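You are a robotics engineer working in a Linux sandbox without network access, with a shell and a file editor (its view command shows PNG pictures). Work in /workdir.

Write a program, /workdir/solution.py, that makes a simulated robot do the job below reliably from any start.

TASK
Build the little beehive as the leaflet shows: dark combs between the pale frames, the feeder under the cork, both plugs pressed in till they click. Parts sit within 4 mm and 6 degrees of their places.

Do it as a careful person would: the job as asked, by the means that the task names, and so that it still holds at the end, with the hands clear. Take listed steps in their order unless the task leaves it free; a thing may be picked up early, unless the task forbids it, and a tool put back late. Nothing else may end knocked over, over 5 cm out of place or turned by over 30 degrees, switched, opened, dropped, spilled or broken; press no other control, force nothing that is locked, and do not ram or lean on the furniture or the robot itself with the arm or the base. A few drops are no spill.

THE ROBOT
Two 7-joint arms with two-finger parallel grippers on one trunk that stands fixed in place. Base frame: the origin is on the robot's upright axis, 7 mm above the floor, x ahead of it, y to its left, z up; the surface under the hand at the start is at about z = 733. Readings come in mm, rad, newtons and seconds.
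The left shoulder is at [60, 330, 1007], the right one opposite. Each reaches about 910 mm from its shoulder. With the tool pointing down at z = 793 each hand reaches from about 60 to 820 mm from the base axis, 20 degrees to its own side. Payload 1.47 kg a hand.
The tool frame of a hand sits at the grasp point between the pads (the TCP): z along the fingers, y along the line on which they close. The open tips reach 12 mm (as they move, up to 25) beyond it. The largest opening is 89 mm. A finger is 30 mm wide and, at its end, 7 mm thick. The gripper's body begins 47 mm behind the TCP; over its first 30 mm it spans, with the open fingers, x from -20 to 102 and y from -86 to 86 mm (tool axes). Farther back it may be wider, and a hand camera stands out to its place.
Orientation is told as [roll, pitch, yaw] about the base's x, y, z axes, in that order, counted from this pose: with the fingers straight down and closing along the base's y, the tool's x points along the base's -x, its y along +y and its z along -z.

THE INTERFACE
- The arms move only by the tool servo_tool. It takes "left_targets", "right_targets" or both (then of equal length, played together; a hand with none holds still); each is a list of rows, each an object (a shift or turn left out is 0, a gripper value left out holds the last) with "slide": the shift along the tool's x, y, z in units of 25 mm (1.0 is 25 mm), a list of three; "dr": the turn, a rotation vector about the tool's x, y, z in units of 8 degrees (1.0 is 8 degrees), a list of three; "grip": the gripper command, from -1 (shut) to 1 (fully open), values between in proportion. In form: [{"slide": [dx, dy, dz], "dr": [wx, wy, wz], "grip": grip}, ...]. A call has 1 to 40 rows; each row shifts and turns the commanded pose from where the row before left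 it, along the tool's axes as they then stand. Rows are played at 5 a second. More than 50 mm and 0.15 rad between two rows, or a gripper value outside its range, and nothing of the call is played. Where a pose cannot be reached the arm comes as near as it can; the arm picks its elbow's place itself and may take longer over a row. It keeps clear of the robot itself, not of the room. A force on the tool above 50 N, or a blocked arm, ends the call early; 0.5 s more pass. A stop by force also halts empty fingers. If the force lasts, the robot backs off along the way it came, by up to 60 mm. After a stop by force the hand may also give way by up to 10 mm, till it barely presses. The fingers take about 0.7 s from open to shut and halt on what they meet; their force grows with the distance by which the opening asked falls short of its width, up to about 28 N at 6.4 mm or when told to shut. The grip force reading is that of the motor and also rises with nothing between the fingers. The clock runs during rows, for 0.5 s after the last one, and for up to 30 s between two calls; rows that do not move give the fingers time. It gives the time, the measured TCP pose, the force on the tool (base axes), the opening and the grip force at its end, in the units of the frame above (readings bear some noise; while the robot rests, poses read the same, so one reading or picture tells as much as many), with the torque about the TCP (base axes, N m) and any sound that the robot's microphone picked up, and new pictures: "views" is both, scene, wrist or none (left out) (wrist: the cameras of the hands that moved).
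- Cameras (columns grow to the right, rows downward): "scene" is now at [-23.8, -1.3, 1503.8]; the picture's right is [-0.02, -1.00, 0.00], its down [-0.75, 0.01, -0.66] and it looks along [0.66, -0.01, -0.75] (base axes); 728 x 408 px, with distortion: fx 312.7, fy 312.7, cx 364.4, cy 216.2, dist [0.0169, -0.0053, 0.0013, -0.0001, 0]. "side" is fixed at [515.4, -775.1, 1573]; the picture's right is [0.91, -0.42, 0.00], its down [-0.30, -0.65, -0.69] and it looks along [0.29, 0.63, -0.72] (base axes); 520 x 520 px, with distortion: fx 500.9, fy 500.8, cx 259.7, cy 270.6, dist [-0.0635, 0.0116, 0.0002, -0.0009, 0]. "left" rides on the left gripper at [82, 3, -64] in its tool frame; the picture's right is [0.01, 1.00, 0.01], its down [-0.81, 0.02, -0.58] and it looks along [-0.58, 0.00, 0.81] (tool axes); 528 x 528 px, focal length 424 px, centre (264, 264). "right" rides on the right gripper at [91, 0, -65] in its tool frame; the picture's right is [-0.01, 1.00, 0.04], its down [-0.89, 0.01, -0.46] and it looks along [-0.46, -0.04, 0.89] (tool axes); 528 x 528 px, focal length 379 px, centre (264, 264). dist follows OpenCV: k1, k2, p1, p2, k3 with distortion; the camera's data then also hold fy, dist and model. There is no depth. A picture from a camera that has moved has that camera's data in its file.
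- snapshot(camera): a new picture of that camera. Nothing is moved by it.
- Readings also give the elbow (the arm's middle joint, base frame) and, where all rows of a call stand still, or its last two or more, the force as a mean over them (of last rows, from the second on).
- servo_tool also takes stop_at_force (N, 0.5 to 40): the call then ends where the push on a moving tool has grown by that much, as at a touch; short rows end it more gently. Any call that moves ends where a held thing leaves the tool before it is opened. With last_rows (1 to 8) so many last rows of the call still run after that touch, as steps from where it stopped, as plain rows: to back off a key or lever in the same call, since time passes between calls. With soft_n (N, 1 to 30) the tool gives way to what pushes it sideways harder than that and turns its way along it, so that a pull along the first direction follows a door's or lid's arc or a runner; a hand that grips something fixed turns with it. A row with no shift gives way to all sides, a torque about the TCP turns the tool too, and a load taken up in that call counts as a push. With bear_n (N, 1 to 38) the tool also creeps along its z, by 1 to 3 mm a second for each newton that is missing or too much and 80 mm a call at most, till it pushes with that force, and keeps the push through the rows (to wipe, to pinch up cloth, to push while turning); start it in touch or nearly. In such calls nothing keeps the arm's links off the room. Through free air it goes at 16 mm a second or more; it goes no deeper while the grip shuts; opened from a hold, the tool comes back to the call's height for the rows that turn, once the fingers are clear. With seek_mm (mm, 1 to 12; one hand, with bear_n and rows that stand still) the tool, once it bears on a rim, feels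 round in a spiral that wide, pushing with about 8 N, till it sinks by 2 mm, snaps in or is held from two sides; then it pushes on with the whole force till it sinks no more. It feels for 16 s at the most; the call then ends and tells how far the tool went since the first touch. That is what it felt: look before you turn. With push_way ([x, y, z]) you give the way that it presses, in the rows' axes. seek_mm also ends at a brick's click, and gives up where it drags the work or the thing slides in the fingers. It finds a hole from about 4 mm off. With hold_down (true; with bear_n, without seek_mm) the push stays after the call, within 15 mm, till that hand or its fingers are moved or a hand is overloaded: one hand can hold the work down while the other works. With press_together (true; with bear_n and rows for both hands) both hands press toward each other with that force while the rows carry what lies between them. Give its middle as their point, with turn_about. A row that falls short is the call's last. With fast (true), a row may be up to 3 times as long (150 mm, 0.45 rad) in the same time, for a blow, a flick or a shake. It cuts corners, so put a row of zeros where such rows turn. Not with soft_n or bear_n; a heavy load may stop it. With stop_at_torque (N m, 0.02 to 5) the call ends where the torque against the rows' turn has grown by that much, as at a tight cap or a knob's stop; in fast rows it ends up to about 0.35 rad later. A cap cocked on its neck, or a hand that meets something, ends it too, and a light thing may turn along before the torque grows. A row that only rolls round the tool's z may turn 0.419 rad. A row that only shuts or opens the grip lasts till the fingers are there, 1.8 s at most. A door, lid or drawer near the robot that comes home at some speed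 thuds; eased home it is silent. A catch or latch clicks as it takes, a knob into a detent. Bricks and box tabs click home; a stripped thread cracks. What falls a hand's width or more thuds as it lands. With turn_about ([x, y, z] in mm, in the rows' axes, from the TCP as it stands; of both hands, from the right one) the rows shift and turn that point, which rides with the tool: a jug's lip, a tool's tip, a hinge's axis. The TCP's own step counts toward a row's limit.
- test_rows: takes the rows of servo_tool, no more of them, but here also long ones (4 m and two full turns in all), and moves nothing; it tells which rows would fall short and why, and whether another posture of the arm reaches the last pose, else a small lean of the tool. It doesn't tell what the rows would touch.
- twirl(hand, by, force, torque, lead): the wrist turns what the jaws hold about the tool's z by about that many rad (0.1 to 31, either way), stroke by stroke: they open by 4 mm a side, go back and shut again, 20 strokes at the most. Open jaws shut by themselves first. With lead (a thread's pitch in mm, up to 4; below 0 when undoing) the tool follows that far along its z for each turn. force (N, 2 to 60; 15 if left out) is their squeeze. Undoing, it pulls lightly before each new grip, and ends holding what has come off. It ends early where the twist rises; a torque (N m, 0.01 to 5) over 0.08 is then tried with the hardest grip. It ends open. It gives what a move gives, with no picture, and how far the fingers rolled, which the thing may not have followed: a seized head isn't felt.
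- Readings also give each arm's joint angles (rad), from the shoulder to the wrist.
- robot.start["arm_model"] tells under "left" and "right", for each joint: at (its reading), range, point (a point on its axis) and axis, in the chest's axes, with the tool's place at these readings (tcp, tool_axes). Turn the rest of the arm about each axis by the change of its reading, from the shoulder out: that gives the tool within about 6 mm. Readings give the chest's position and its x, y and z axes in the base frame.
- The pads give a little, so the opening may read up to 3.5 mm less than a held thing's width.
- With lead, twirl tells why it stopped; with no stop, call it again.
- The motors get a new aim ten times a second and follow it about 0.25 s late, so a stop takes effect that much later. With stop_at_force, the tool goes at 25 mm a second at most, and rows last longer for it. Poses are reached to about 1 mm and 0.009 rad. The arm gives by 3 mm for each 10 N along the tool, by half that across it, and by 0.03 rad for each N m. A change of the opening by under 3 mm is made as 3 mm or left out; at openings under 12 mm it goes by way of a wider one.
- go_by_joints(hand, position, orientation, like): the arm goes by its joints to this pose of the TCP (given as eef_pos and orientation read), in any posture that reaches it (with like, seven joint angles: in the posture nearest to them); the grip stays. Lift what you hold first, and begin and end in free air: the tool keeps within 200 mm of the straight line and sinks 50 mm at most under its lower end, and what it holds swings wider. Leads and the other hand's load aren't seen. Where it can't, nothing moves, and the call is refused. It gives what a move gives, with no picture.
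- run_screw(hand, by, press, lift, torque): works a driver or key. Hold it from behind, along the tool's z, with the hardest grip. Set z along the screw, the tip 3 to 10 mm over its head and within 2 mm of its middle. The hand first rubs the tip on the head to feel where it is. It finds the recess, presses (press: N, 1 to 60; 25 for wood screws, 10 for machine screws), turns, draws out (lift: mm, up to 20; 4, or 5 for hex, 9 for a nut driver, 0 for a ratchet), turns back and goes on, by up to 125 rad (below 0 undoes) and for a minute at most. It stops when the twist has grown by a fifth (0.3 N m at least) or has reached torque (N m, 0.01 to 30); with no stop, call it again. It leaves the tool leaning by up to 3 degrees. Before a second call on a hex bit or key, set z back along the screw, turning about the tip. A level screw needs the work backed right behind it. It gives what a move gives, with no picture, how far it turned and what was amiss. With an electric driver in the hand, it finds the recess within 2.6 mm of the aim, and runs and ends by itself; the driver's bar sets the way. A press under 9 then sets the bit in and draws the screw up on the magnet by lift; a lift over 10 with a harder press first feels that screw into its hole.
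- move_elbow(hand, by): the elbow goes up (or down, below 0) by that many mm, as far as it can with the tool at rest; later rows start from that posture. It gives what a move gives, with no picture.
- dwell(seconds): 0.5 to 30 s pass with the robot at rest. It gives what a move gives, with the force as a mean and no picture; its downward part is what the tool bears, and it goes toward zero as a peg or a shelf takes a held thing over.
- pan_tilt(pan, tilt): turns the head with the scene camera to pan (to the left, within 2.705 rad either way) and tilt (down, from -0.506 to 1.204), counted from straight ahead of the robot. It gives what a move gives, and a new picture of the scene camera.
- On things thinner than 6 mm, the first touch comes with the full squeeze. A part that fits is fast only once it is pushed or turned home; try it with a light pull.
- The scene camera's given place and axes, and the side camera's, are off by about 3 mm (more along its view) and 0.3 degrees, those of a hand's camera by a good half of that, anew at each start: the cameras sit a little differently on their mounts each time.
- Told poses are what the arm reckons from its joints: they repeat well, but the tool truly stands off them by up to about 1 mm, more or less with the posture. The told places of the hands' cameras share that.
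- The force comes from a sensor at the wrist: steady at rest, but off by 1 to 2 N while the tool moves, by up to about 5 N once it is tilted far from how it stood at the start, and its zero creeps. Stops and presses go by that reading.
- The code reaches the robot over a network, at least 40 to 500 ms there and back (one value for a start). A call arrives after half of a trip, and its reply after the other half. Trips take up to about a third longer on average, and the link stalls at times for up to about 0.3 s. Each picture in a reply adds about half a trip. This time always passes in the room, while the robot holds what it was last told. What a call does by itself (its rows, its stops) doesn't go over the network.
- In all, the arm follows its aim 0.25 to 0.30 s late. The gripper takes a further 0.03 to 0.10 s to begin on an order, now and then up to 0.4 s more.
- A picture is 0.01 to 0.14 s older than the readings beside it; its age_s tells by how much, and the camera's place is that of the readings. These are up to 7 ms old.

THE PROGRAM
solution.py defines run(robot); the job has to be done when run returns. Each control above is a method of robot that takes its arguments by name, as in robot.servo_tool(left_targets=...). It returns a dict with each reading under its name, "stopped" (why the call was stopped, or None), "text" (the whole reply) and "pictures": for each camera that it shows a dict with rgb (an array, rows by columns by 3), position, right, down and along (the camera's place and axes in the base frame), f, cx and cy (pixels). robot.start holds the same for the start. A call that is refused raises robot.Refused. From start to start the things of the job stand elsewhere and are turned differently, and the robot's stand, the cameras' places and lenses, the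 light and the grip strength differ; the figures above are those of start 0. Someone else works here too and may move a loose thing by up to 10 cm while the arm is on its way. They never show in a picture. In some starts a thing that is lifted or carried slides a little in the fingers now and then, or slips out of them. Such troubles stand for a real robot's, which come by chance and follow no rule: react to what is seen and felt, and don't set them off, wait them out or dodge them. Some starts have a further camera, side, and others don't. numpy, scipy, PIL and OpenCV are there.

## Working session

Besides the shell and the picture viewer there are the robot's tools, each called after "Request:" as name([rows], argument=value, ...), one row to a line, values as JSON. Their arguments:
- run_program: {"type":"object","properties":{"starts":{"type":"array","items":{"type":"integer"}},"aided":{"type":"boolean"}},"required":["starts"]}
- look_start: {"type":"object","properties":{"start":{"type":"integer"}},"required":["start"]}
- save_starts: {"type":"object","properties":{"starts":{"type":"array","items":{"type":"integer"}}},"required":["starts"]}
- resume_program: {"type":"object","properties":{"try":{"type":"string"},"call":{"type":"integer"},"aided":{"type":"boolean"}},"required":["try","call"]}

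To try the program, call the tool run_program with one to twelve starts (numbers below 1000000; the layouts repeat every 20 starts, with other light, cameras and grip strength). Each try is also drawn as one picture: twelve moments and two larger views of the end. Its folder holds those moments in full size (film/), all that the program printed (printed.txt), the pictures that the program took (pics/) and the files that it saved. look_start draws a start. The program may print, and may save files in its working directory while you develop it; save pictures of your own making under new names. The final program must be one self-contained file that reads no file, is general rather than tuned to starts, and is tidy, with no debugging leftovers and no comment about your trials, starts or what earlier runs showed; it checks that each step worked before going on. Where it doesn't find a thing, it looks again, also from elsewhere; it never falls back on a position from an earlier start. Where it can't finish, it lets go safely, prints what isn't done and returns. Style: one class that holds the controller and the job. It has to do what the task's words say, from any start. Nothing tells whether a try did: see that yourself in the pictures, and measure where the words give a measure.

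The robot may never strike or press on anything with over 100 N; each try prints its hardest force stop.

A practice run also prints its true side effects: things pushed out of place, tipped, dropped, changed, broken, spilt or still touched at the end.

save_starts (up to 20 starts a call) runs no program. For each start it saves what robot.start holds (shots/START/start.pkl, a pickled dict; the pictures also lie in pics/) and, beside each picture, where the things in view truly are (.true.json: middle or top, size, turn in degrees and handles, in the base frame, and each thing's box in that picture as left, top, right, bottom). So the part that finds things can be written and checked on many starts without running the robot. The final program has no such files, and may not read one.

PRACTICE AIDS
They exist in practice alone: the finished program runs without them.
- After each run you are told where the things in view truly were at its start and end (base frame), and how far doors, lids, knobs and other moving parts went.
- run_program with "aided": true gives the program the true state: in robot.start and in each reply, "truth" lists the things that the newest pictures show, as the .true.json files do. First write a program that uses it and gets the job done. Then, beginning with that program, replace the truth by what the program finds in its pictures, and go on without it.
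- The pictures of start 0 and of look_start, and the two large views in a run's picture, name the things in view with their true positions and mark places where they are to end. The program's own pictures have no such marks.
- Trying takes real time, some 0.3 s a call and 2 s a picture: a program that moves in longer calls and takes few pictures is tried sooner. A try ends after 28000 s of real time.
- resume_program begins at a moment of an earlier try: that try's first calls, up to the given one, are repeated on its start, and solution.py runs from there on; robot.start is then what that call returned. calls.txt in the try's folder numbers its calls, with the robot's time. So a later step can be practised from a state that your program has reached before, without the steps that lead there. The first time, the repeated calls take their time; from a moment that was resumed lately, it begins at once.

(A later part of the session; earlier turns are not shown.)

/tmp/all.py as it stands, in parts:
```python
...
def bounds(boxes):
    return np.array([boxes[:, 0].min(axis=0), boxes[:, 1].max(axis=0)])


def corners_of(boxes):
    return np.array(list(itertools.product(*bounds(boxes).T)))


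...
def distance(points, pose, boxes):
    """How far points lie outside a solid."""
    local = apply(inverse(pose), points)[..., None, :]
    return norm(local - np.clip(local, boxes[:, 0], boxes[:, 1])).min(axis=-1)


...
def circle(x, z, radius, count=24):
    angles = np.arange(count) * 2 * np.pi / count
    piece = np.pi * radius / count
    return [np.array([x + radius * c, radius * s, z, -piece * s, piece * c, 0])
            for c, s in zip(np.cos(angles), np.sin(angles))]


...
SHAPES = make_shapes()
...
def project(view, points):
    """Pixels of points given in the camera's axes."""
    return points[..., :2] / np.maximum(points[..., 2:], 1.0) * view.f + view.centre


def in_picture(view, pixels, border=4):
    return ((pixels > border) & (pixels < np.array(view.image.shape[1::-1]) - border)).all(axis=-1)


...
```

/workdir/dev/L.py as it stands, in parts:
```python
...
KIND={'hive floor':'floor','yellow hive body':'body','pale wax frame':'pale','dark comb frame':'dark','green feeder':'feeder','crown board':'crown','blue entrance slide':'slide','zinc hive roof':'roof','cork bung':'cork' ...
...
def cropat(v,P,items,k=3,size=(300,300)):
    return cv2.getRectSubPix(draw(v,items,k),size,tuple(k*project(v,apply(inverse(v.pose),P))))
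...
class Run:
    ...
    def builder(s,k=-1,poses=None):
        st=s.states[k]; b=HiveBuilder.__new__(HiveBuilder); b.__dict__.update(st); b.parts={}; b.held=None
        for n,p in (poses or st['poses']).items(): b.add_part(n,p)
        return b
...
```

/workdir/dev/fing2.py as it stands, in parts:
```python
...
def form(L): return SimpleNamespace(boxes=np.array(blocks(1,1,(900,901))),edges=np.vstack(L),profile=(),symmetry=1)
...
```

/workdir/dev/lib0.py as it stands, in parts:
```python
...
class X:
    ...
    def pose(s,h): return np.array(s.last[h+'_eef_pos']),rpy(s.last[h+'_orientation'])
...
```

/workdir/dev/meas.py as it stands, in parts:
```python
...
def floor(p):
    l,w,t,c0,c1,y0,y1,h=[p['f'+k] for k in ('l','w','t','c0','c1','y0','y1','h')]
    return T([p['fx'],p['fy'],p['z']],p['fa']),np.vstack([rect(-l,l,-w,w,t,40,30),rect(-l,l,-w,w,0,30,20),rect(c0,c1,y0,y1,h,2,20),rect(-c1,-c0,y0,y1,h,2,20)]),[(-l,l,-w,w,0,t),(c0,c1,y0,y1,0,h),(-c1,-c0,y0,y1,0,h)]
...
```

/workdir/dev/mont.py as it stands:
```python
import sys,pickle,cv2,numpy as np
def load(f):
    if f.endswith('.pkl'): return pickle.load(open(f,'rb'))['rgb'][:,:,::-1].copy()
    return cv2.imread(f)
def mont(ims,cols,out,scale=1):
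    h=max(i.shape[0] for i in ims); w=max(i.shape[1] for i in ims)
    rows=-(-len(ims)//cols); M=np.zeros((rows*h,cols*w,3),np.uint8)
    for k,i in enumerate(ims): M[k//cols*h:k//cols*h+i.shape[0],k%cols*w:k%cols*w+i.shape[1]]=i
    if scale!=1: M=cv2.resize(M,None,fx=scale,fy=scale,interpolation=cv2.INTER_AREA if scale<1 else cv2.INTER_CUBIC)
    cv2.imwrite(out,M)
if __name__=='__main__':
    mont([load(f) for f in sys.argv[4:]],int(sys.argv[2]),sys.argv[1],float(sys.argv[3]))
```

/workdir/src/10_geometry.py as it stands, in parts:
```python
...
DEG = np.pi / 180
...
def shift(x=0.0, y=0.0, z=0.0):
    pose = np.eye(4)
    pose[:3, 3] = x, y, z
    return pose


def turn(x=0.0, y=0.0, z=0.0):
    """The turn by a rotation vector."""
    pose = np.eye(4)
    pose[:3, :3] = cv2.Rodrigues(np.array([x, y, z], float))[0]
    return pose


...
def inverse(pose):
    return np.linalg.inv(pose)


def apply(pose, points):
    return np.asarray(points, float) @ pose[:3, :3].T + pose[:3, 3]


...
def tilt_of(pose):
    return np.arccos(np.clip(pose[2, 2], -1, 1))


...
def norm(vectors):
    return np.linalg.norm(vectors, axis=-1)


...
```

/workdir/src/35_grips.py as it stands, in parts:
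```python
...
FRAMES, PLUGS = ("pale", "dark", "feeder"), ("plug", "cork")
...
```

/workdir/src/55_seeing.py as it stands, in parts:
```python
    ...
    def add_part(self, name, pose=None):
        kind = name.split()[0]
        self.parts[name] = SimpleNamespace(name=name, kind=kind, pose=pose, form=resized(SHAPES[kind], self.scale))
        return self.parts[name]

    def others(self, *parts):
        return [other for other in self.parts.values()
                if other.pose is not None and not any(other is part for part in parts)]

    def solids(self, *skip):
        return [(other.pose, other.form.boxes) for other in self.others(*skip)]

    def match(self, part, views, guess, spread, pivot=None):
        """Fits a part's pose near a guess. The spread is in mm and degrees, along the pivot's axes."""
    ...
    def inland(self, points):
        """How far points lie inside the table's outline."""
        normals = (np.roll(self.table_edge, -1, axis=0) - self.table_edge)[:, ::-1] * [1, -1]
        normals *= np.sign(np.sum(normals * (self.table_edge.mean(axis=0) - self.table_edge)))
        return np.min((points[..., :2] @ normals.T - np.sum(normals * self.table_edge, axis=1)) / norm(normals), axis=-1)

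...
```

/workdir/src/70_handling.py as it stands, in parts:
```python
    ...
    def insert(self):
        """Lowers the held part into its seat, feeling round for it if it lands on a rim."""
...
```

Request:
run_program(starts=[0,1,3,4,6,7,9,13], aided=true)

```text
start 0: the program ran to its end; ended at 535 s after 342 calls; force stops 0; side effects: hive slide on the floor; hive frame5 was dropped, not set down; picture: runs/025_start0/film.png
truly, at the start (base frame, mm): hive floor middle [671.0, -22.0, 747.0], turned -78.0 degrees; yellow hive body middle [938.0, -317.0, 789.0], turned -149.0 degrees; pale wax frame middle [732.0, -404.0, 794.0], turned -81.0 degrees; dark comb frame middle [699.0, -194.0, 794.0], turned -81.0 degrees; dark comb frame middle [726.0, -362.0, 794.0], turned -81.0 degrees; dark comb frame middle [719.0, -320.0, 794.0], turned -81.0 degrees; pale wax frame middle [713.0, -278.0, 794.0], turned -81.0 degrees; green feeder middle [706.0, -236.0, 794.0], turned -81.0 degrees; crown board middle [854.0, 23.0, 742.0], turned -86.0 degrees; blue entrance slide middle [564.0, 221.0, 760.0], turned -81.0 degrees; zinc hive roof middle [747.0, 306.0, 765.0], turned -135.0 degrees; cork bung middle [501.0, 236.0, 742.0], turned 133.0 degrees; red cell plug middle [713.0, 137.0, 745.0], turned -71.0 degrees
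truly, at the end (base frame, mm): hive floor middle [454.0, -15.0, 747.0], turned -77.0 degrees; yellow hive body middle [463.0, -12.0, 809.0], turned -77.0 degrees; pale wax frame middle [549.0, -193.0, 742.0], turned 25.0 degrees; dark comb frame middle [461.0, 4.0, 863.0], turned -78.0 degrees; dark comb frame middle [471.0, -29.0, 822.0], turned -70.0 degrees; dark comb frame middle [719.0, -320.0, 794.0], turned -81.0 degrees; pale wax frame middle [623.0, -60.0, 742.0], turned -81.0 degrees; green feeder middle [486.0, -90.0, 812.0], turned -77.0 degrees; crown board middle [854.0, 23.0, 742.0], turned -86.0 degrees; blue entrance slide middle [429.0, -75.0, -2.0], turned 22.0 degrees; zinc hive roof middle [747.0, 306.0, 765.0], turned -135.0 degrees; cork bung middle [501.0, 236.0, 742.0], turned 133.0 degrees; red cell plug middle [713.0, 137.0, 745.0], turned -71.0 degrees
Setback: the dark 2 slipped out of the fingers
Setback: the hand met something on its way
Setback: the dark 2 is no longer where it was
Setback: list index out of range
Setback: the feeder slipped out of the fingers
Setback: the feeder is no longer where it was
Setback: the feeder is no longer where it was
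Setback: list index out of range
Setback: list index out of range

start 1: the program ran to its end; ended at 698 s after 469 calls; force stops 0; side effects: hive frame4 was dropped, not set down; picture: runs/025_start1/film.png
truly, at the start (base frame, mm): hive floor middle [523.0, -25.0, 753.0], turned -176.0 degrees; yellow hive body middle [850.0, -353.0, 797.0], turned -145.0 degrees; pale wax frame middle [608.0, -388.0, 803.0], turned -91.0 degrees; dark comb frame middle [611.0, -162.0, 803.0], turned -91.0 degrees; dark comb frame middle [609.0, -343.0, 803.0], turned -91.0 degrees; dark comb frame middle [610.0, -298.0, 803.0], turned -91.0 degrees; pale wax frame middle [610.0, -253.0, 803.0], turned -91.0 degrees; green feeder middle [611.0, -208.0, 803.0], turned -91.0 degrees; crown board middle [776.0, 0.0, 748.0], turned -1.0 degrees; blue entrance slide middle [547.0, 260.0, 766.0], turned -91.0 degrees; zinc hive roof middle [734.0, 198.0, 771.0], turned 180.0 degrees; cork bung middle [456.0, 196.0, 747.0], turned -130.0 degrees; red cell plug middle [578.0, 236.0, 750.0], turned -40.0 degrees
truly, at the end (base frame, mm): hive floor middle [450.0, -4.0, 753.0], turned -176.0 degrees; yellow hive body middle [451.0, -13.0, 818.0], turned -176.0 degrees; pale wax frame middle [594.0, -421.0, 753.0], turned 72.0 degrees; dark comb frame middle [402.0, -17.0, 827.0], turned -14.0 degrees; dark comb frame middle [434.0, -26.0, 827.0], turned 153.0 degrees; dark comb frame middle [432.0, -26.0, 768.0], turned -90.0 degrees; pale wax frame middle [738.0, 18.0, 762.0], turned -90.0 degrees; green feeder middle [611.0, -208.0, 803.0], turned -91.0 degrees; crown board middle [776.0, 0.0, 748.0], turned -1.0 degrees; blue entrance slide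 middle [500.0, 130.0, 766.0], turned -28.0 degrees; zinc hive roof middle [734.0, 198.0, 771.0], turned 180.0 degrees; cork bung middle [456.0, 196.0, 747.0], turned -130.0 degrees; red cell plug middle [578.0, 236.0, 750.0], turned -40.0 degrees
Setback: the hand met something on its way
Setback: the dark 3 was not found
Setback: the dark 3 was not found
Setback: the pale 2 was not found
Setback: the pale 2 was not found
Setback: no hand can get at the feeder
Setback: no hand can get at the feeder
Setback: no hand can get at the feeder
Setback: list index out of range
Setback: list index out of range

start 3: the program ran to its end; ended at 630 s after 433 calls; force stops 0; side effects: the hand isn't clear of hive cork; hive feeder was dropped, not set down; picture: runs/025_start3/film.png
truly, at the start (base frame, mm): hive floor middle [546.0, -38.0, 756.0], turned 15.0 degrees; yellow hive body middle [863.0, -317.0, 798.0], turned 141.0 degrees; pale wax frame middle [589.0, -409.0, 804.0], turned -96.0 degrees; dark comb frame middle [612.0, -197.0, 804.0], turned -96.0 degrees; dark comb frame middle [593.0, -367.0, 804.0], turned -96.0 degrees; dark comb frame middle [598.0, -324.0, 804.0], turned -96.0 degrees; pale wax frame middle [603.0, -282.0, 804.0], turned -96.0 degrees; green feeder middle [607.0, -239.0, 804.0], turned -96.0 degrees; crown board middle [806.0, -31.0, 751.0], turned -97.0 degrees; blue entrance slide middle [588.0, 238.0, 769.0], turned -96.0 degrees; zinc hive roof middle [779.0, 280.0, 774.0], turned -77.0 degrees; cork bung middle [591.0, 166.0, 751.0], turned 7.0 degrees; red cell plug middle [594.0, 291.0, 756.0], turned -101.0 degrees
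truly, at the end (base frame, mm): hive floor middle [466.0, -31.0, 756.0], turned 15.0 degrees; yellow hive body middle [464.0, -22.0, 818.0], turned 15.0 degrees; pale wax frame middle [770.0, -63.0, 763.0], turned 144.0 degrees; dark comb frame middle [469.0, -171.0, 763.0], turned -69.0 degrees; dark comb frame middle [334.0, -399.0, 751.0], turned 133.0 degrees; dark comb frame middle [435.0, -31.0, 815.0], turned -12.0 degrees; pale wax frame middle [393.0, -38.0, 824.0], turned 9.0 degrees; green feeder middle [605.0, -235.0, 804.0], turned -91.0 degrees; crown board middle [806.0, -31.0, 751.0], turned -97.0 degrees; blue entrance slide middle [662.0, 247.0, 745.0], turned -50.0 degrees; zinc hive roof middle [779.0, 280.0, 774.0], turned -77.0 degrees; cork bung middle [591.0, 165.0, 751.0], turned 7.0 degrees; red cell plug middle [713.0, 58.0, 754.0], turned -137.0 degrees; leaflet middle [1022.0, 55.0, 884.0], turned -96.0 degrees
Setback: the hand met something on its way
Setback: the dark 1 was not found
Setback: the dark 1 was not found
Setback: the cork is no longer where it was

start 4: the program ran to its end; ended at 642 s after 378 calls; force stops 0; side effects: hive frame1 is still touched; hive frame2 was dropped, not set down; picture: runs/025_start4/film.png
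truly, at the start (base frame, mm): hive floor middle [549.0, 87.0, 748.0], turned -96.0 degrees; yellow hive body middle [908.0, -197.0, 791.0], turned 151.0 degrees; pale wax frame middle [636.0, -351.0, 797.0], turned -87.0 degrees; dark comb frame middle [624.0, -129.0, 797.0], turned -87.0 degrees; dark comb frame middle [633.0, -307.0, 797.0], turned -87.0 degrees; dark comb frame middle [631.0, -262.0, 797.0], turned -87.0 degrees; pale wax frame middle [629.0, -218.0, 797.0], turned -87.0 degrees; green feeder middle [626.0, -173.0, 797.0], turned -87.0 degrees; crown board middle [798.0, 108.0, 743.0], turned -86.0 degrees; blue entrance slide middle [530.0, 291.0, 761.0], turned -87.0 degrees; zinc hive roof middle [723.0, 428.0, 766.0], turned 83.0 degrees; cork bung middle [566.0, 466.0, 742.0], turned 12.0 degrees; red cell plug middle [459.0, 288.0, 745.0], turned 175.0 degrees
truly, at the end (base frame, mm): hive floor middle [420.0, 46.0, 748.0], turned -96.0 degrees; yellow hive body middle [429.0, 45.0, 812.0], turned -96.0 degrees; pale wax frame middle [187.0, -159.0, 746.0], turned 166.0 degrees; dark comb frame middle [576.0, -81.0, 781.0], turned -87.0 degrees; dark comb frame middle [502.0, -201.0, 786.0], turned -10.0 degrees; dark comb frame middle [441.0, 95.0, 815.0], turned -97.0 degrees; pale wax frame middle [623.0, 71.0, 742.0], turned 177.0 degrees; green feeder middle [425.0, -39.0, 815.0], turned -96.0 degrees; crown board middle [798.0, 108.0, 743.0], turned -86.0 degrees; blue entrance slide middle [424.0, 65.0, 757.0], turned -168.0 degrees; zinc hive roof middle [723.0, 428.0, 766.0], turned 83.0 degrees; cork bung middle [334.0, 237.0, 742.0], turned -128.0 degrees; red cell plug middle [456.0, 300.0, 743.0], turned -172.0 degrees
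Setback: the hand met something on its way

start 6: the program ran to its end; ended at 560 s after 356 calls; force stops 0; side effects: hive frame1 on the floor; hive frame5 was dropped, not set down; picture: runs/025_start6/film.png
truly, at the start (base frame, mm): hive floor middle [493.0, 142.0, 752.0], turned 77.0 degrees; yellow hive body middle [924.0, -176.0, 796.0], turned -68.0 degrees; pale wax frame middle [617.0, -301.0, 802.0], turned -90.0 degrees; dark comb frame middle [615.0, -74.0, 802.0], turned -90.0 degrees; dark comb frame middle [617.0, -255.0, 802.0], turned -90.0 degrees; dark comb frame middle [616.0, -210.0, 802.0], turned -90.0 degrees; pale wax frame middle [616.0, -165.0, 802.0], turned -90.0 degrees; green feeder middle [616.0, -119.0, 802.0], turned -90.0 degrees; crown board middle [727.0, 107.0, 747.0], turned -120.0 degrees; blue entrance slide middle [542.0, 347.0, 765.0], turned -90.0 degrees; zinc hive roof middle [718.0, 509.0, 770.0], turned 79.0 degrees; cork bung middle [488.0, 506.0, 746.0], turned -121.0 degrees; red cell plug middle [573.0, 398.0, 749.0], turned -3.0 degrees
truly, at the end (base frame, mm): hive floor middle [420.0, 59.0, 752.0], turned 77.0 degrees; yellow hive body middle [411.0, 62.0, 818.0], turned 77.0 degrees; pale wax frame middle [146.0, -388.0, 8.0], turned -100.0 degrees; dark comb frame middle [401.0, 46.0, 821.0], turned -103.0 degrees; dark comb frame middle [648.0, -222.0, 754.0], turned -154.0 degrees; dark comb frame middle [393.0, 13.0, 821.0], turned -103.0 degrees; pale wax frame middle [465.0, -86.0, 810.0], turned -70.0 degrees; green feeder middle [425.0, 147.0, 821.0], turned -103.0 degrees; crown board middle [727.0, 107.0, 747.0], turned -120.0 degrees; blue entrance slide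 middle [501.0, 382.0, 748.0], turned 175.0 degrees; zinc hive roof middle [718.0, 509.0, 770.0], turned 79.0 degrees; cork bung middle [368.0, 81.0, 768.0], turned 53.0 degrees; red cell plug middle [503.0, 230.0, 747.0], turned 173.0 degrees

start 7: the program ran to its end; ended at 455 s after 300 calls; force stops 1, the hardest at 176 N; side effects: the hand isn't clear of hive body; hive frame2 was dropped, not set down; picture: runs/025_start7/film.png
truly, at the start (base frame, mm): hive floor middle [475.0, 62.0, 754.0], turned 153.0 degrees; yellow hive body middle [920.0, -298.0, 797.0], turned -65.0 degrees; pale wax frame middle [692.0, -348.0, 803.0], turned -84.0 degrees; dark comb frame middle [669.0, -130.0, 803.0], turned -84.0 degrees; dark comb frame middle [687.0, -304.0, 803.0], turned -84.0 degrees; dark comb frame middle [683.0, -261.0, 803.0], turned -84.0 degrees; pale wax frame middle [678.0, -217.0, 803.0], turned -84.0 degrees; green feeder middle [674.0, -174.0, 803.0], turned -84.0 degrees; crown board middle [749.0, 129.0, 749.0], turned 58.0 degrees; blue entrance slide middle [556.0, 282.0, 767.0], turned -84.0 degrees; zinc hive roof middle [698.0, 437.0, 772.0], turned 11.0 degrees; cork bung middle [427.0, 246.0, 749.0], turned -90.0 degrees; red cell plug middle [623.0, 291.0, 752.0], turned -125.0 degrees
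truly, at the end (base frame, mm): hive floor middle [446.0, 36.0, 754.0], turned 155.0 degrees; yellow hive body middle [442.0, 29.0, 818.0], turned 155.0 degrees; pale wax frame middle [441.0, -307.0, 748.0], turned 153.0 degrees; dark comb frame middle [479.0, 7.0, 832.0], turned -37.0 degrees; dark comb frame middle [372.0, -280.0, 787.0], turned -33.0 degrees; dark comb frame middle [686.0, -260.0, 803.0], turned -84.0 degrees; pale wax frame middle [393.0, 46.0, 821.0], turned -25.0 degrees; green feeder middle [666.0, -174.0, 799.0], turned -53.0 degrees; crown board middle [749.0, 129.0, 749.0], turned 58.0 degrees; blue entrance slide middle [511.0, 131.0, 743.0], turned -78.0 degrees; zinc hive roof middle [698.0, 437.0, 772.0], turned 11.0 degrees; cork bung middle [427.0, 246.0, 749.0], turned -90.0 degrees; red cell plug middle [566.0, 121.0, 750.0], turned 164.0 degrees
Setback: the dark 2 slipped out of the fingers
Setback: the feeder slipped out of the fingers
Setback: the arm was stopped on its way

start 9: the program ran to its end; ended at 671 s after 392 calls; force stops 0; side effects: hive slide was dropped, not set down; picture: runs/025_start9/film.png
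truly, at the start (base frame, mm): hive floor middle [596.0, 50.0, 755.0], turned -177.0 degrees; yellow hive body middle [883.0, -218.0, 798.0], turned -101.0 degrees; pale wax frame middle [698.0, -328.0, 804.0], turned -85.0 degrees; dark comb frame middle [679.0, -106.0, 804.0], turned -85.0 degrees; dark comb frame middle [694.0, -284.0, 804.0], turned -85.0 degrees; dark comb frame middle [690.0, -239.0, 804.0], turned -85.0 degrees; pale wax frame middle [687.0, -195.0, 804.0], turned -85.0 degrees; green feeder middle [683.0, -151.0, 804.0], turned -85.0 degrees; crown board middle [819.0, 74.0, 750.0], turned -85.0 degrees; blue entrance slide middle [574.0, 305.0, 768.0], turned -85.0 degrees; zinc hive roof middle [753.0, 401.0, 773.0], turned -6.0 degrees; cork bung middle [540.0, 198.0, 749.0], turned 82.0 degrees; red cell plug middle [569.0, 364.0, 754.0], turned -85.0 degrees
truly, at the end (base frame, mm): 
Setback: the floor is no longer where it was
Setback: the dark 1 was not found

start 13: the program ran to its end; ended at 498 s after 348 calls; force stops 0; side effects: none; picture: runs/025_start13/film.png
truly, at the start (base frame, mm): hive floor middle [481.0, -39.0, 748.0], turned 95.0 degrees; yellow hive body middle [811.0, -411.0, 792.0], turned -76.0 degrees; pale wax frame middle [605.0, -430.0, 798.0], turned -97.0 degrees; dark comb frame middle [631.0, -204.0, 798.0], turned -97.0 degrees; dark comb frame middle [610.0, -385.0, 798.0], turned -97.0 degrees; dark comb frame middle [615.0, -339.0, 798.0], turned -97.0 degrees; pale wax frame middle [621.0, -294.0, 798.0], turned -97.0 degrees; green feeder middle [626.0, -249.0, 798.0], turned -97.0 degrees; crown board middle [709.0, -46.0, 743.0], turned -174.0 degrees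; blue entrance slide middle [611.0, 222.0, 762.0], turned -97.0 degrees; zinc hive roof middle [815.0, 368.0, 767.0], turned 180.0 degrees; cork bung middle [517.0, 160.0, 742.0], turned 24.0 degrees; red cell plug middle [624.0, 156.0, 745.0], turned -14.0 degrees
truly, at the end (base frame, mm): hive floor middle [450.0, -15.0, 748.0], turned 95.0 degrees; yellow hive body middle [440.0, -16.0, 814.0], turned 95.0 degrees; pale wax frame middle [600.0, -430.0, 798.0], turned -97.0 degrees; dark comb frame middle [629.0, -30.0, 756.0], turned -174.0 degrees; dark comb frame middle [600.0, -378.0, 857.0], turned -99.0 degrees; dark comb frame middle [615.0, -340.0, 798.0], turned -97.0 degrees; pale wax frame middle [474.0, -313.0, 746.0], turned -3.0 degrees; green feeder middle [427.0, 69.0, 817.0], turned -85.0 degrees; crown board middle [709.0, -46.0, 743.0], turned -174.0 degrees; blue entrance slide middle [645.0, 216.0, 746.0], turned -87.0 degrees; zinc hive roof middle [815.0, 368.0, 767.0], turned 180.0 degrees; cork bung middle [324.0, 152.0, 742.0], turned -151.0 degrees; red cell plug middle [595.0, 123.0, 744.0], turned -82.0 degrees
Setback: the dark 3 is no longer where it was
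Setback: the hand met something on its way
Setback: the hand met something on its way
Setback: the hand met something on its way
```

```bash
cd /workdir/dev; cat > D.py <<'E'
from L import *
def drops(pat='025'):
    for d in sorted(glob.glob(f'/workdir/runs/{pat}_start*')):
        r=Run(d.split('/')[-1]); 
        for k,st in enumerate(r.states):
            if 'drop' in st:
                kind=st['drop'].split()[0]; c=apply(st['at'],bounds(SHAPES[kind].boxes).mean(0))
                tr={tuple(t['centre']):t for i in st['views'] for t in r.vs[i]['truth'] if KIND.get(t['name'])==kind}
                old=[np.array(t['centre']) for i in range(max(0,st['views'][0]-40),st['views'][0]) for t in r.vs[i]['truth'] if KIND.get(t['name'])==kind]
                ts=sorted(tr.values(),key=lambda t:(min(norm(o-t['centre']) for o in old)<1.5)*200+norm(c-t['centre']))
                yield r,k,st,c,(ts[0] if ts else None)
if __name__=='__main__':
    for n,(r,k,st,c,t) in enumerate(drops()):
        print(n,r.d.split('start')[-1],st['drop'],(c-[0,0,st['table']]).round().astype(int).tolist(),*(('moved',round(norm((c-t['centre'])[:2])),'z',round(t['centre'][2]-st['table']),'tilt',t['tilt']) if t else ()),end=' | ')
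    print(t)
E
python3 D.py
```

```text
0 0 slide [372, -24, 193] moved 77 z -735 tilt 90 | 1 0 pale 1 [610, -144, 188] moved 85 z 9 tilt 89 | 2 0 dark 1 [459, 35, 210] moved 30 z 137 tilt 36 | 3 0 pale 2 [592, -212, 187] moved 47 z 9 tilt 89 | 4 1 slide [468, 132, 89] moved 32 z 28 tilt 0 | 5 1 pale 1 [574, -100, 219] moved 202 z 24 tilt 91 | 6 1 dark 1 [515, -51, 220] moved 87 z 30 tilt 89 | 7 1 dark 2 [500, -51, 220] moved 54 z 95 tilt 145 | 8 13 slide [591, 153, 87] moved 48 z 42 tilt 0 | 9 13 pale 1 [441, -103, 212] moved 212 z 12 tilt 91 | 10 13 dark 1 [554, -150, 219] moved 141 z 22 tilt 80 | 11 13 dark 2 [566, -298, 190] moved 61 z 164 tilt 0 | 12 13 plug [577, 112, 128] moved 21 z 10 tilt 90 | 13 13 cork [500, 125, 178] moved 178 z 8 tilt 180 | 14 3 slide [600, 144, 102] moved 120 z 3 tilt 90 | 15 3 pale 1 [409, -65, 202] moved 29 z 83 tilt 82 | 16 3 dark 2 [502, -81, 204] moved 96 z 21 tilt 92 | 17 3 dark 3 [542, -210, 190] moved 281 z 9 tilt 89 | 18 3 pale 2 [514, -28, 218] moved 259 z 21 tilt 96 | 19 3 feeder [595, -199, 189] moved 37 z 62 tilt 0 | 20 3 plug [592, 133, 133] moved 142 z 12 tilt 180 | 21 4 slide [360, 102, 193] moved 74 z 24 tilt 90 | 22 4 pale 1 [513, -2, 219] moved 132 z 9 tilt 89 | 23 4 dark 2 [501, -61, 220] moved 140 z 53 tilt 83 | 24 4 dark 3 [527, -51, 219] moved 57 z 48 tilt 21 | 25 4 pale 2 [479, -91, 218] moved 272 z 39 tilt 144 | 26 4 plug [455, 248, 129] moved 52 z 10 tilt 69 | 27 4 cork [493, 235, 143] moved 159 z 9 tilt 180 | 28 6 slide [550, 271, 89] moved 121 z 11 tilt 89 | 29 6 pale 1 [502, -93, 219] moved 38 z 73 tilt 33 | 30 6 dark 2 [402, 46, 212] moved 1 z 84 tilt 0 | 31 6 dark 3 [578, -193, 190] moved 48 z 118 tilt 39 | 32 6 pale 2 [529, -118, 202] moved 72 z 73 tilt 33 | 33 6 feeder [425, 145, 208] moved 2 z 84 tilt 0 |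 34 6 plug [522, 293, 96] moved 66 z 10 tilt 69 | 35 6 cork [414, 106, 179] moved 53 z 31 tilt 180 | 36 7 slide [513, 154, 89] moved 23 z 3 tilt 90 | 37 7 pale 1 [616, -214, 189] moved 18 z 113 tilt 90 | 38 7 dark 1 [544, -102, 218] moved 247 z 47 tilt 180 | 39 7 dark 3 [449, -1, 220] moved 38 z 91 tilt 0 | 40 7 plug [515, 54, 168] moved 84 z 10 tilt 90 | 41 9 slide [456, 157, 87] moved 17 z 13 tilt 71 | 42 9 pale 1 [659, -209, 189] moved 1 z 120 tilt 89 | 43 9 dark 2 [588, -153, 189] moved 98 z 48 tilt 161 | 44 9 pale 2 [406, -1, 219] moved 45 z 143 tilt 36 | 45 9 feeder [497, -59, 219] moved 159 z 28 tilt 90 | 46 9 plug [454, 61, 187] moved 427 z 9 tilt 69 | 47 9 cork [539, 197, 91] | None
```

```bash
cd /workdir; for d in runs/025*; do grep -h -B1 "SETBACK.*slipped" $d/log.txt | grep -v '^--' | cut -c1-150 | sed "s/^/$(basename $d) /"; done; grep -B6 "SETBACK the floor" runs/025_start9/log.txt | cut -c1-150;  grep -B3 "SETBACK the cork" runs/025_start3/log.txt | cut -c1-150; grep -B4 "SETBACK the hand met" runs/025_start4/log.txt | cut -c1-150
```

```text
025_start0 192    . sr [0 0 -125] at [726 -363.2 914.7] F [-0.3 0.1 -0.4] g 0.0 the held thing left the tool off [0.1 -0.2 -61.7 0.1]
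025_start0 192 SETBACK the dark 2 slipped out of the fingers
025_start0 295    . sr [-0.2 0.4 26] stop5 at [485.9 -88.7 881.3] F [-0.1 0.6 1.7] g 0.0 TOUCH off [-0.5 1 8.6 0.3]
025_start0 295 SETBACK the feeder slipped out of the fingers
025_start7 189    . sr [0 0 -125] at [682.2 -260.9 910.1] F [-0.5 0.4 -0.9] g 0.0 the held thing left the tool off [-0.3 -0.2 -76.7 0.3]
025_start7 189 SETBACK the dark 2 slipped out of the fingers
025_start7 262    . sr [0 0 -125] at [673.7 -173.7 961.3] F [-0.1 0.1 -0.6] g 0.0 the held thing left the tool off [0.1 0.2 -30 0.3]
025_start7 262 SETBACK the feeder slipped out of the fingers
38 TAKE floor left cost 0.1 lean 0 width 9.8 t 73.6
39    . gr at [249.2 -600.2 1100.4] F [0.2 0.3 0.1] g 88.8 off [-0.8 -0.2 0.4 0.2]
40    . sl [0 0 0] at [249.8 600.1 1099.9] F [0.1 0 -0.1] g 33.6 off [-0.2 0.1 -0.1 0.3]
41    . gl at [498.5 29.9 831.3] F [0 0.1 -0.1] g 33.6 off [0.4 -0.2 0.2 0.2]
42    . sl [0 0 5] at [498.1 30.5 825.9] F [0.1 0.1 0] g 33.6 off [0 0.4 -0.2 0.2]
43   m38 floor v18+0 q 0.16 w 0.07 n 97 d [0.6 0.1 0 0 0 0.7] err 80.8 2.5 -1.0 tilt 0.0/0 UNSURE
43 SETBACK the floor is no longer where it was
431   m140 cork v176+0 q 0.50 w 0.50 n 87 d [-0.3 0.7 0 0 0 0] err 0.2 0.7 0.6 tilt 0.4/0
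432    . sl [0 -0.3 40] stop6 at [591.1 164.6 775.3] F [-0.3 0.6 0] g 44.9 off [-0.2 -0.4 -0.5 0.2]
433   m141 cork v177+0 q 0.36 w 0.32 n 92 d [-0.7 1.7 0 0 0 0] err -0.2 1.6 0.6 tilt 0.4/0 UNSURE
433 SETBACK the cork is no longer where it was
41    . gl at [551.9 -12.4 823.7] F [0 0.2 0] g 34.1 off [0.1 -0.3 0.3 0.3]
42    . sl [0 0 5] at [551.1 -12.1 817.9] F [-0.1 -0.2 -0.1] g 34.1 off [-0.7 0 -0.5 0.3]
43   m38 floor v18+0 q 0.49 w 0.39 n 138 d [-1 1.4 0 0 0 -0.2] err -1.8 1.1 -1.6 tilt 0.0/0
44    . sl [0 0 40] stop6 at [552 -12 785.1] F [-0.1 0.3 -0.2] g 34.1 TOUCH off [0.2 0.1 6.7 0.3]
44 SETBACK the hand met something on its way
```

```bash
cd /workdir/dev
cat > c1.py <<'E'
from D import *
from scipy import ndimage
from scipy.spatial import cKDTree
def unit(v): return v/(norm(v)[...,None]+1e-9)
def find_edges(view):
    dx, dy = (cv2.Scharr(view.image, cv2.CV_32F, k, 1 - k) / 32 for k in (1, 0))
    mask = cv2.Canny(np.int16(2000 * dx), np.int16(2000 * dy), 30, 70, L2gradient=True)
    rows, columns = np.nonzero(mask)
    double = ndimage.gaussian_filter(np.sum((dx + 1j * dy) ** 2, axis=2), 1.5)[rows, columns]
    pixels = np.c_[columns, rows] - view.centre
    along = np.c_[-np.sin(np.angle(double) / 2), np.cos(np.angle(double) / 2)]
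    rays = np.insert([pixels, pixels + along], 2, view.f, axis=2) @ view.pose[:3,:3].T
    planes = np.zeros(view.image.shape, np.float32); planes[rows, columns] = unit(np.cross(*rays))
    far, nearest = ndimage.distance_transform_edt(mask == 0, return_indices=True)
    return unit(rays[0]), planes[rows, columns], planes[tuple(nearest)] * np.float32(np.exp(-far**2/5))[..., None]
def edge_cloud(views, table, solids, inland):
    found=[]; data=[find_edges(v) for v in views]
    heights = table + np.arange(-4, 240, 1.5)
    for view,(rays,planes,_) in zip(views,data):
        eye=view.pose[:3,3]
        ground=eye+rays*((table-eye[2])/np.minimum(rays[:,2:],-.01))
        keep=np.flatnonzero((rays[:,2]<-0.3)&(inland(ground)>-100))[::3]; rays,planes=rays[keep],planes[keep]
        depths=np.float32((heights-eye[2])/rays[:,2:]); basis=np.complex64(np.cross(planes,rays)+1j*rays)
        count=total=double=0
        for other,(_,_,field) in zip(views,data):
            if other is view: continue
            back=inverse(other.pose)
            pixels=project(other,np.float32(apply(back,eye))+depths[...,None]*np.float32(rays@back[:3,:3].T)[:,None])
            met=cv2.remap(field,np.float32(pixels),None,cv2.INTER_NEAREST)
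            z=np.einsum('nhk,nk->nh',met,basis)**2
            count=count+np.einsum('nhk,nhk->nh',met,met); total=total+np.abs(z); double=double+z
        scores=count-SG*(total-np.abs(double))
        best=(np.arange(len(rays)),scores.argmax(axis=1))
        good=scores[best]>TH
        pts=eye+depths[best][:,None]*rays
        dirs=(basis*np.conj(1j*np.exp(0.5j*np.angle(double[best])))[:,None]).real
        found.append(np.c_[pts,dirs][good])
    cloud=np.vstack(found); n0=len(cloud)
    cloud=cloud[(cloud[:,2]>table+3)&(inland(cloud)>0)]
    for s in solids: cloud=cloud[distance(cloud[:,:3],*s)>3.5]
    n1=len(cloud)
    tree=cKDTree(cloud[:,:3]); cloud=cloud[np.all([tree.query(cloud[:,:3]+k*cloud[:,3:])[0]<2.5 for k in (-4,4)],axis=0)]
    return cloud
SG=25; TH=2.0
def cloud_im(B,cloud,t,c):
    im=np.full((330,330,3),255,np.uint8); px=lambda P:np.int32(165-(np.atleast_2d(P)[:,1::-1]-c[1::-1])*.55)
    for p in B.others(): cv2.polylines(im,[cv2.convexHull(px(apply(p.pose,corners_of(p.form.boxes))).copy())],True,(200,200,200))
    for q,z in zip(px(cloud[:,:3]),cloud[:,2]-B.table): cv2.circle(im,tuple(q.tolist()),0,(int(max(0,255-z*2)),0,int(min(255,z*2))))
    if t: cv2.circle(im,tuple(px(np.array(t['centre']))[0].tolist()),9,(0,200,0))
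    return im
if __name__=='__main__':
    ims=[]; all_=list(drops())
    for n in map(int,sys.argv[1:]):
        r,k,st,c,t=all_[n]; B=r.builder(k); vs=[r.view(i) for i in st['views']]; t0=time.time()
        cl=edge_cloud(vs,B.table,B.solids(),B.inland); im=cloud_im(B,cl,t,c); cv2.putText(im,f"{n} {st['drop']} {len(cl)} {time.time()-t0:.1f}s",(3,12),0,.4,(0,0,0)); ims.append(im)
    mont(ims,4,'../v/a.png')
E
python3 c1.py 1 2 6 7 10 12 13 14 23 26 27 31
```

```text
(no output)
```

View /workdir/v/a.png

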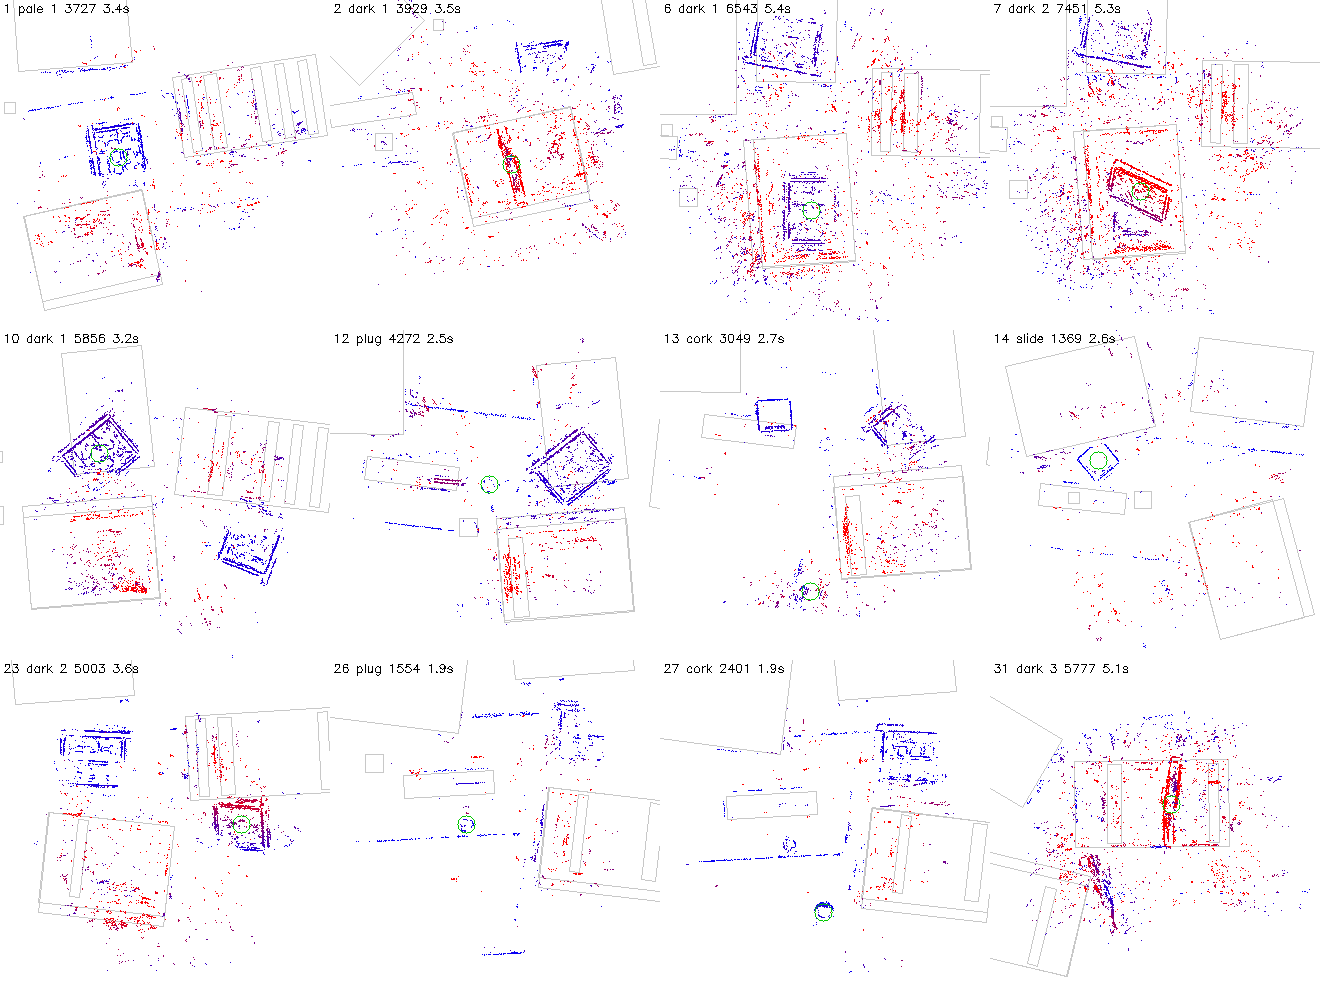

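```bash
cd /workdir/dev; cat > c2.py <<'E'
from c1 import *
CUBE=Rotation.create_group('O').as_matrix()
def poses_in_cloud(cloud, form, count=6):
    random=np.random.default_rng(0)
    points,ways=cloud[:,:3],cloud[:,3:]; tree=cKDTree(points)
    length=sum((tree.query(points+k*ways)[0]<1.5+0.05*abs(k)).astype(float) for k in range(-20,21,4))
    size=norm(np.ptp(bounds(form.boxes),axis=0))
    axis=np.abs(form.edges[:,3:]).argmax(axis=1)
    model=cKDTree(np.c_[form.edges[:,:3],100*axis])
    found=[]
    for seed in random.choice(len(points),60,p=length**5/np.sum(length**5)):
        near=np.flatnonzero(norm(points-points[seed])<0.75*size)
        across=near[np.abs(ways[near]@ways[seed])<0.15]
        if len(across)<8: continue
        second=across[np.argmax((np.abs(ways[across]@ways[across].T)>0.99)@length[across]**2*random.uniform(.5,1,len(across)))]
        axes=Rotation.align_vectors(ways[[seed,second]],np.eye(3)[:2])[0].as_matrix()
        near=near[np.abs(ways[near]@axes).max(axis=1)>0.98]
        axes=Rotation.align_vectors(ways[near],np.round(ways[near]@axes),length[near]**2)[0].as_matrix()
        some=random.choice(near,80)
        best=[]
        for R in axes@CUBE:
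            local=np.c_[points[some]@R,100*np.abs(ways[some]@R).argmax(axis=1)]
            votes=(local[:,None]-model.data).reshape(-1,4); votes=votes[votes[:,3]==0,:3]
            _,first,n=np.unique(np.floor(votes/6)@[1,1e3,1e6],return_index=True,return_counts=True)
            ts=np.c_[votes[first[np.argsort(-n)[:6]]],np.zeros(6)]
            sc=np.sum(1/(1+(model.query(local-ts[:,None])[0]/5)**2),axis=1)
            best.append((sc.max(),R,ts[sc.argmax(),:3]))
        for _,R,t in sorted(best,key=lambda b:-b[0])[:4]:
            pose=np.eye(4); pose[:3,:3]=R; pose=pose@shift(*t); own=100*np.abs(ways[near]@R).argmax(axis=1)
            for width in (5,5,4,4,3,3,3):
                far,index=model.query(np.c_[apply(inverse(pose),points[near]),own])
                w=1/(1+(far/width)**2)**2; a,b=points[near],form.edges[index,:3]; ma,mb=w@a/w.sum(),w@b/w.sum()
                pose=shift(*ma)@turn(*Rotation.align_vectors(a-ma,b-mb,w)[0].as_rotvec())@shift(*-mb)
            found.append((np.sum(np.sqrt(np.bincount(index,w**2))),pose))
    out=[]
    for score,pose in sorted(found,key=lambda f:-f[0]):
        if all(norm(apply(pose-o,[[0,0,0],[0,0,60]])).max()>8 for _,o in out): out.append((score,pose))
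        if len(out)==count: break
    return out
if __name__=='__main__':
    all_=list(drops()); ims=[]
    for n in map(int,sys.argv[1:]):
        r,k,st,c,t=all_[n]
        if st['drop'] in PLUGS: continue
        B=r.builder(k); vs=[r.view(i) for i in st['views']]; t0=time.time(); p=B.add_part(st['drop'])
        f=f'/tmp/cl{n}.npy'
        if not os.path.exists(f): np.save(f,edge_cloud(vs,B.table,B.solids(),B.inland))
        cl=np.load(f); t0=time.time(); cands=poses_in_cloud(cl,p.form); t1=time.time()
        tr=[x for v in vs for x in v.truth if KIND.get(x['name']) in ((p.kind,) if p.kind=='slide' else FRAMES)]
        s=''
        for sc,pose in cands[:5]:
            m=B.match(p,vs,pose,(2,2,2,2,2,2)); cc=apply(m.pose,bounds(p.form.boxes).mean(0)); x=min(tr,key=lambda x:norm(cc-x['centre']))
            e=norm(cc-x['centre']); s+=f" | {sc:.0f} q{m.quality:.2f} w{m.weakest:.2f} "+(f"e{e:.0f}/{tilt_of(m.pose)/DEG-x['tilt']:.0f}{'*' if x['centre']==t['centre'] else ''}" if e<20 else '')
        print(n,st['drop'],t['tilt'],f'{t1-t0:.0f}s',s,flush=True)
E
(python3 c2.py $(seq 1 23) > /tmp/o1 & python3 c2.py $(seq 24 46) > /tmp/o2; wait); cat /tmp/o1 /tmp/o2
```

```text
1 pale 1 89 3s  | 148 q0.41 w0.28 e8/-1* | 143 q0.66 w0.57 e3/1* | 121 q0.37 w0.27 e8/1* | 113 q0.50 w0.39 e2/2* | 76 q0.33 w0.23 e14/3*
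2 dark 1 36 3s  | 170 q0.61 w0.55 e1/-0* | 144 q0.61 w0.54 e1/-0* | 121 q0.47 w0.39 e1/108* | 102 q0.40 w0.32 e6/109* | 88 q0.41 w0.31 e4/108*
3 pale 2 89 3s  | 165 q0.40 w0.24 e13/-1 | 163 q0.75 w0.66 e3/0* | 162 q0.66 w0.53 e3/0 | 153 q0.42 w0.28 e13/0* | 137 q0.40 w0.27 e8/1*
4 slide 0 0s  | 63 q0.53 w0.43 e2/1* | 63 q0.53 w0.43 e2/179* | 60 q0.51 w0.34 e1/90* | 60 q0.51 w0.34 e1/90* | 29 q0.35 w0.12 
5 pale 1 91 3s  | 131 q0.62 w0.61 e2/-1* | 116 q0.48 w0.37 e2/0* | 115 q0.39 w0.32 e14/0* | 110 q0.46 w0.36 e9/0* | 109 q0.36 w0.28 e15/-1*
6 dark 1 89 3s  | 153 q0.42 w0.36 e14/2* | 150 q0.69 w0.62 e3/-1 | 148 q0.67 w0.63 e1/0* | 141 q0.41 w0.33 e14/-0* | 135 q0.54 w0.46 e1/2*
7 dark 2 145 4s  | 260 q0.67 w0.59 e0/0* | 201 q0.43 w0.35 e18/-107* | 196 q0.51 w0.41 e2/-107* | 148 q0.47 w0.37 e14/-65* | 120 q0.64 w0.58 e1/-1
8 slide 0 1s  | 60 q0.66 w0.51 e2/179* | 60 q0.65 w0.48 e2/1* | 55 q0.51 w0.36 e3/90* | 55 q0.52 w0.35 e2/90* | 33 q0.43 w0.23 
9 pale 1 91 3s  | 153 q0.67 w0.59 e1/-0* | 126 q0.37 w0.22 e16/-1* | 120 q0.49 w0.33 e1/0* | 112 q0.55 w0.36 e10/-0* | 103 q0.67 w0.59 e1/-0*
10 dark 1 80 3s  | 246 q0.69 w0.60 e1/0* | 239 q0.40 w0.25 e13/1* | 202 q0.35 w0.21 e13/19* | 199 q0.49 w0.33 e1/22* | 141 q0.65 w0.60 e1/-0
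11 dark 2 0 3s  | 267 q0.61 w0.54 e1/0* | 227 q0.61 w0.54 e1/0* | 187 q0.43 w0.34 e4/179* | 166 q0.38 w0.17  | 140 q0.63 w0.60 e1/-0
14 slide 90 1s  | 73 q0.61 w0.45 e1/2* | 73 q0.62 w0.45 e1/-2* | 60 q0.44 w0.31 e1/-1* | 59 q0.44 w0.31 e1/1*
15 pale 1 82 3s  | 134 q0.65 w0.53 e1/-0 | 118 q0.53 w0.43 e0/16 | 95 q0.50 w0.39 e13/90* | 90 q0.48 w0.34 e13/90* | 84 q0.50 w0.42 e9/16*
16 dark 2 92 3s  | 154 q0.74 w0.64 e0/0 | 146 q0.78 w0.72 e1/-0* | 139 q0.74 w0.64 e0/0 | 137 q0.51 w0.36 e9/-1* | 130 q0.31 w0.21 
17 dark 3 89 3s  | 186 q0.77 w0.70 e1/0 | 181 q0.50 w0.38 e13/1 | 156 q0.52 w0.40 e3/-7 | 151 q0.61 w0.50 e1/-2 | 99 q0.73 w0.64 e1/-1*
18 pale 2 96 3s  | 163 q0.74 w0.60 e0/0 | 147 q0.74 w0.60 e0/0 | 140 q0.67 w0.51 e5/-0 | 133 q0.43 w0.29  | 128 q0.34 w0.27 
19 feeder 0 3s  | 217 q0.75 w0.55 e1/0* | 194 q0.64 w0.33 e11/0* | 194 q0.62 w0.31 e12/0* | 189 q0.32 w0.14  | 171 q0.55 w0.26 
21 slide 90 1s  | 28 q0.41 w0.27 e2/-2* | 28 q0.43 w0.26 e2/1* | 27 q0.56 w0.37 e1/0* | 27 q0.56 w0.37 e1/-0* | 19 q0.25 w0.07 
22 pale 1 89 3s  | 128 q0.71 w0.64 e2/0* | 126 q0.39 w0.28 e15/0* | 102 q0.38 w0.29 e10/5* | 101 q0.54 w0.39 e1/2* | 87 q0.36 w0.24 e16/7*
23 dark 2 83 3s  | 224 q0.68 w0.59 e1/-0* | 165 q0.55 w0.44 e1/16* | 162 q0.32 w0.14 e15/14* | 147 q0.71 w0.66 e2/0 | 140 q0.41 w0.27 e13/0
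24 dark 3 21 4s  | 219 q0.71 w0.69 e2/-0 | 214 q0.66 w0.60 e1/-0 | 213 q0.41 w0.28 e13/2 | 206 q0.32 w0.11 e14/-1 | 201 q0.70 w0.62 e1/0*
25 pale 2 144 3s  | 250 q0.67 w0.58 e1/-0 | 229 q0.34 w0.14 e16/-2 | 207 q0.32 w0.12 e16/14 | 204 q0.53 w0.46 e1/16 | 165 q0.47 w0.33 e6/15
28 slide 89 1s  | 103 q0.79 w0.73 e2/3* | 102 q0.79 w0.73 e2/-1* | 85 q0.56 w0.48 e4/-13* | 85 q0.56 w0.47 e4/15* | 32 q0.37 w0.26 
29 pale 1 33 3s  | 146 q0.58 w0.44 e3/-2* | 140 q0.51 w0.36 e8/-0* | 111 q0.35 w0.16  | 108 q0.32 w0.16  | 92 q0.33 w0.16 
30 dark 2 0 3s  | 130 q0.67 w0.59 e1/0* | 122 q0.59 w0.47 e2/-0 | 122 q0.33 w0.22  | 118 q0.58 w0.36 e9/0* | 117 q0.36 w0.24 
31 dark 3 39 3s  | 253 q0.61 w0.54 e1/-0* | 195 q0.44 w0.31 e12/0* | 189 q0.48 w0.32 e7/0* | 181 q0.44 w0.34 e1/102* | 144 q0.39 w0.28 e14/101*
32 pale 2 33 3s  | 192 q0.63 w0.56 e1/-0* | 181 q0.46 w0.31 e8/-0* | 155 q0.36 w0.12  | 146 q0.51 w0.33 e6/-0* | 145 q0.29 w0.21 
33 feeder 0 5s  | 228 q0.68 w0.54 e1/0* | 214 q0.63 w0.44 e11/0* | 209 q0.38 w0.20  | 208 q0.62 w0.40 e13/1* | 194 q0.36 w0.22 
36 slide 90 1s  | 69 q0.63 w0.43 e1/-2* | 69 q0.63 w0.43 e1/2* | 62 q0.50 w0.33 e2/0* | 62 q0.49 w0.30 e1/3*
37 pale 1 90 4s  | 254 q0.59 w0.51 e1/-0* | 218 q0.31 w0.21 e13/-3* | 184 q0.44 w0.32 e1/1* | 169 q0.30 w0.20 e12/-1* | 133 q0.37 w0.28 e5/1*
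38 dark 1 180 2s  | 80 q0.60 w0.52 e0/-0 | 74 q0.32 w0.11 e13/-1 | 73 q0.47 w0.32 e1/3 | 73 q0.30 w0.13 e13/2 | 63 q0.28 w0.14 
39 dark 3 0 3s  | 141 q0.55 w0.39 e1/-1 | 139 q0.22 w0.15  | 124 q0.55 w0.39 e1/-1 | 123 q0.27 w0.15  | 121 q0.43 w0.28 e10/1*
41 slide 71 1s  | 75 q0.55 w0.44 e1/-1* | 75 q0.55 w0.43 e1/38* | 66 q0.45 w0.28 e3/23* | 66 q0.46 w0.29 e3/15* | 62 q0.46 w0.29 e3/15*
42 pale 1 89 5s  | 307 q0.59 w0.47 e2/-1* | 262 q0.24 w0.17 e14/-2* | 216 q0.43 w0.32 e2/4* | 198 q0.27 w0.15 e16/3* | 24 q0.16 w0.05 
43 dark 2 161 3s  | 225 q0.49 w0.45 e2/-1* | 219 q0.54 w0.44 e2/-0 | 214 q0.27 w0.14 e17/-2 | 202 q0.43 w0.26 e2/4 | 191 q0.31 w0.17 e13/8
44 pale 2 36 3s  | 205 q0.51 w0.43 e2/-0* | 187 q0.33 w0.20 e7/-0* | 152 q0.33 w0.26 e3/108* | 131 q0.31 w0.21 e15/89* | 130 q0.29 w0.13 
45 feeder 90 3s  | 157 q0.38 w0.28 e4/-1 | 129 q0.54 w0.47 e2/-0* | 126 q0.34 w0.21 e2/-0 | 122 q0.29 w0.14 e17/-0 | 117 q0.38 w0.26 e5/109
```

```bash
cd /workdir/dev
python3 - <<'E'
from D import *
a=list(drops()); ims=[]
for n,ks in ((36,(0,1)),(28,(0,)),(12,(0,)),(26,(0,)),(13,(1,)),(27,(0,)),(20,(0,))):
    r,k,st,c,t=a[n]
    vs=[r.view(i) for i in st['views']]; vs=[v for v in vs if in_picture(v,project(v,apply(inverse(v.pose),t['centre'])),60)]
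    for k in ks: ims.append(cropat(vs[k%len(vs)],t['centre'],[],3 if n in(36,28) else 5,(260,260)))
mont(ims,4,'../v/a.png')
E
```

```text
(no output)
```

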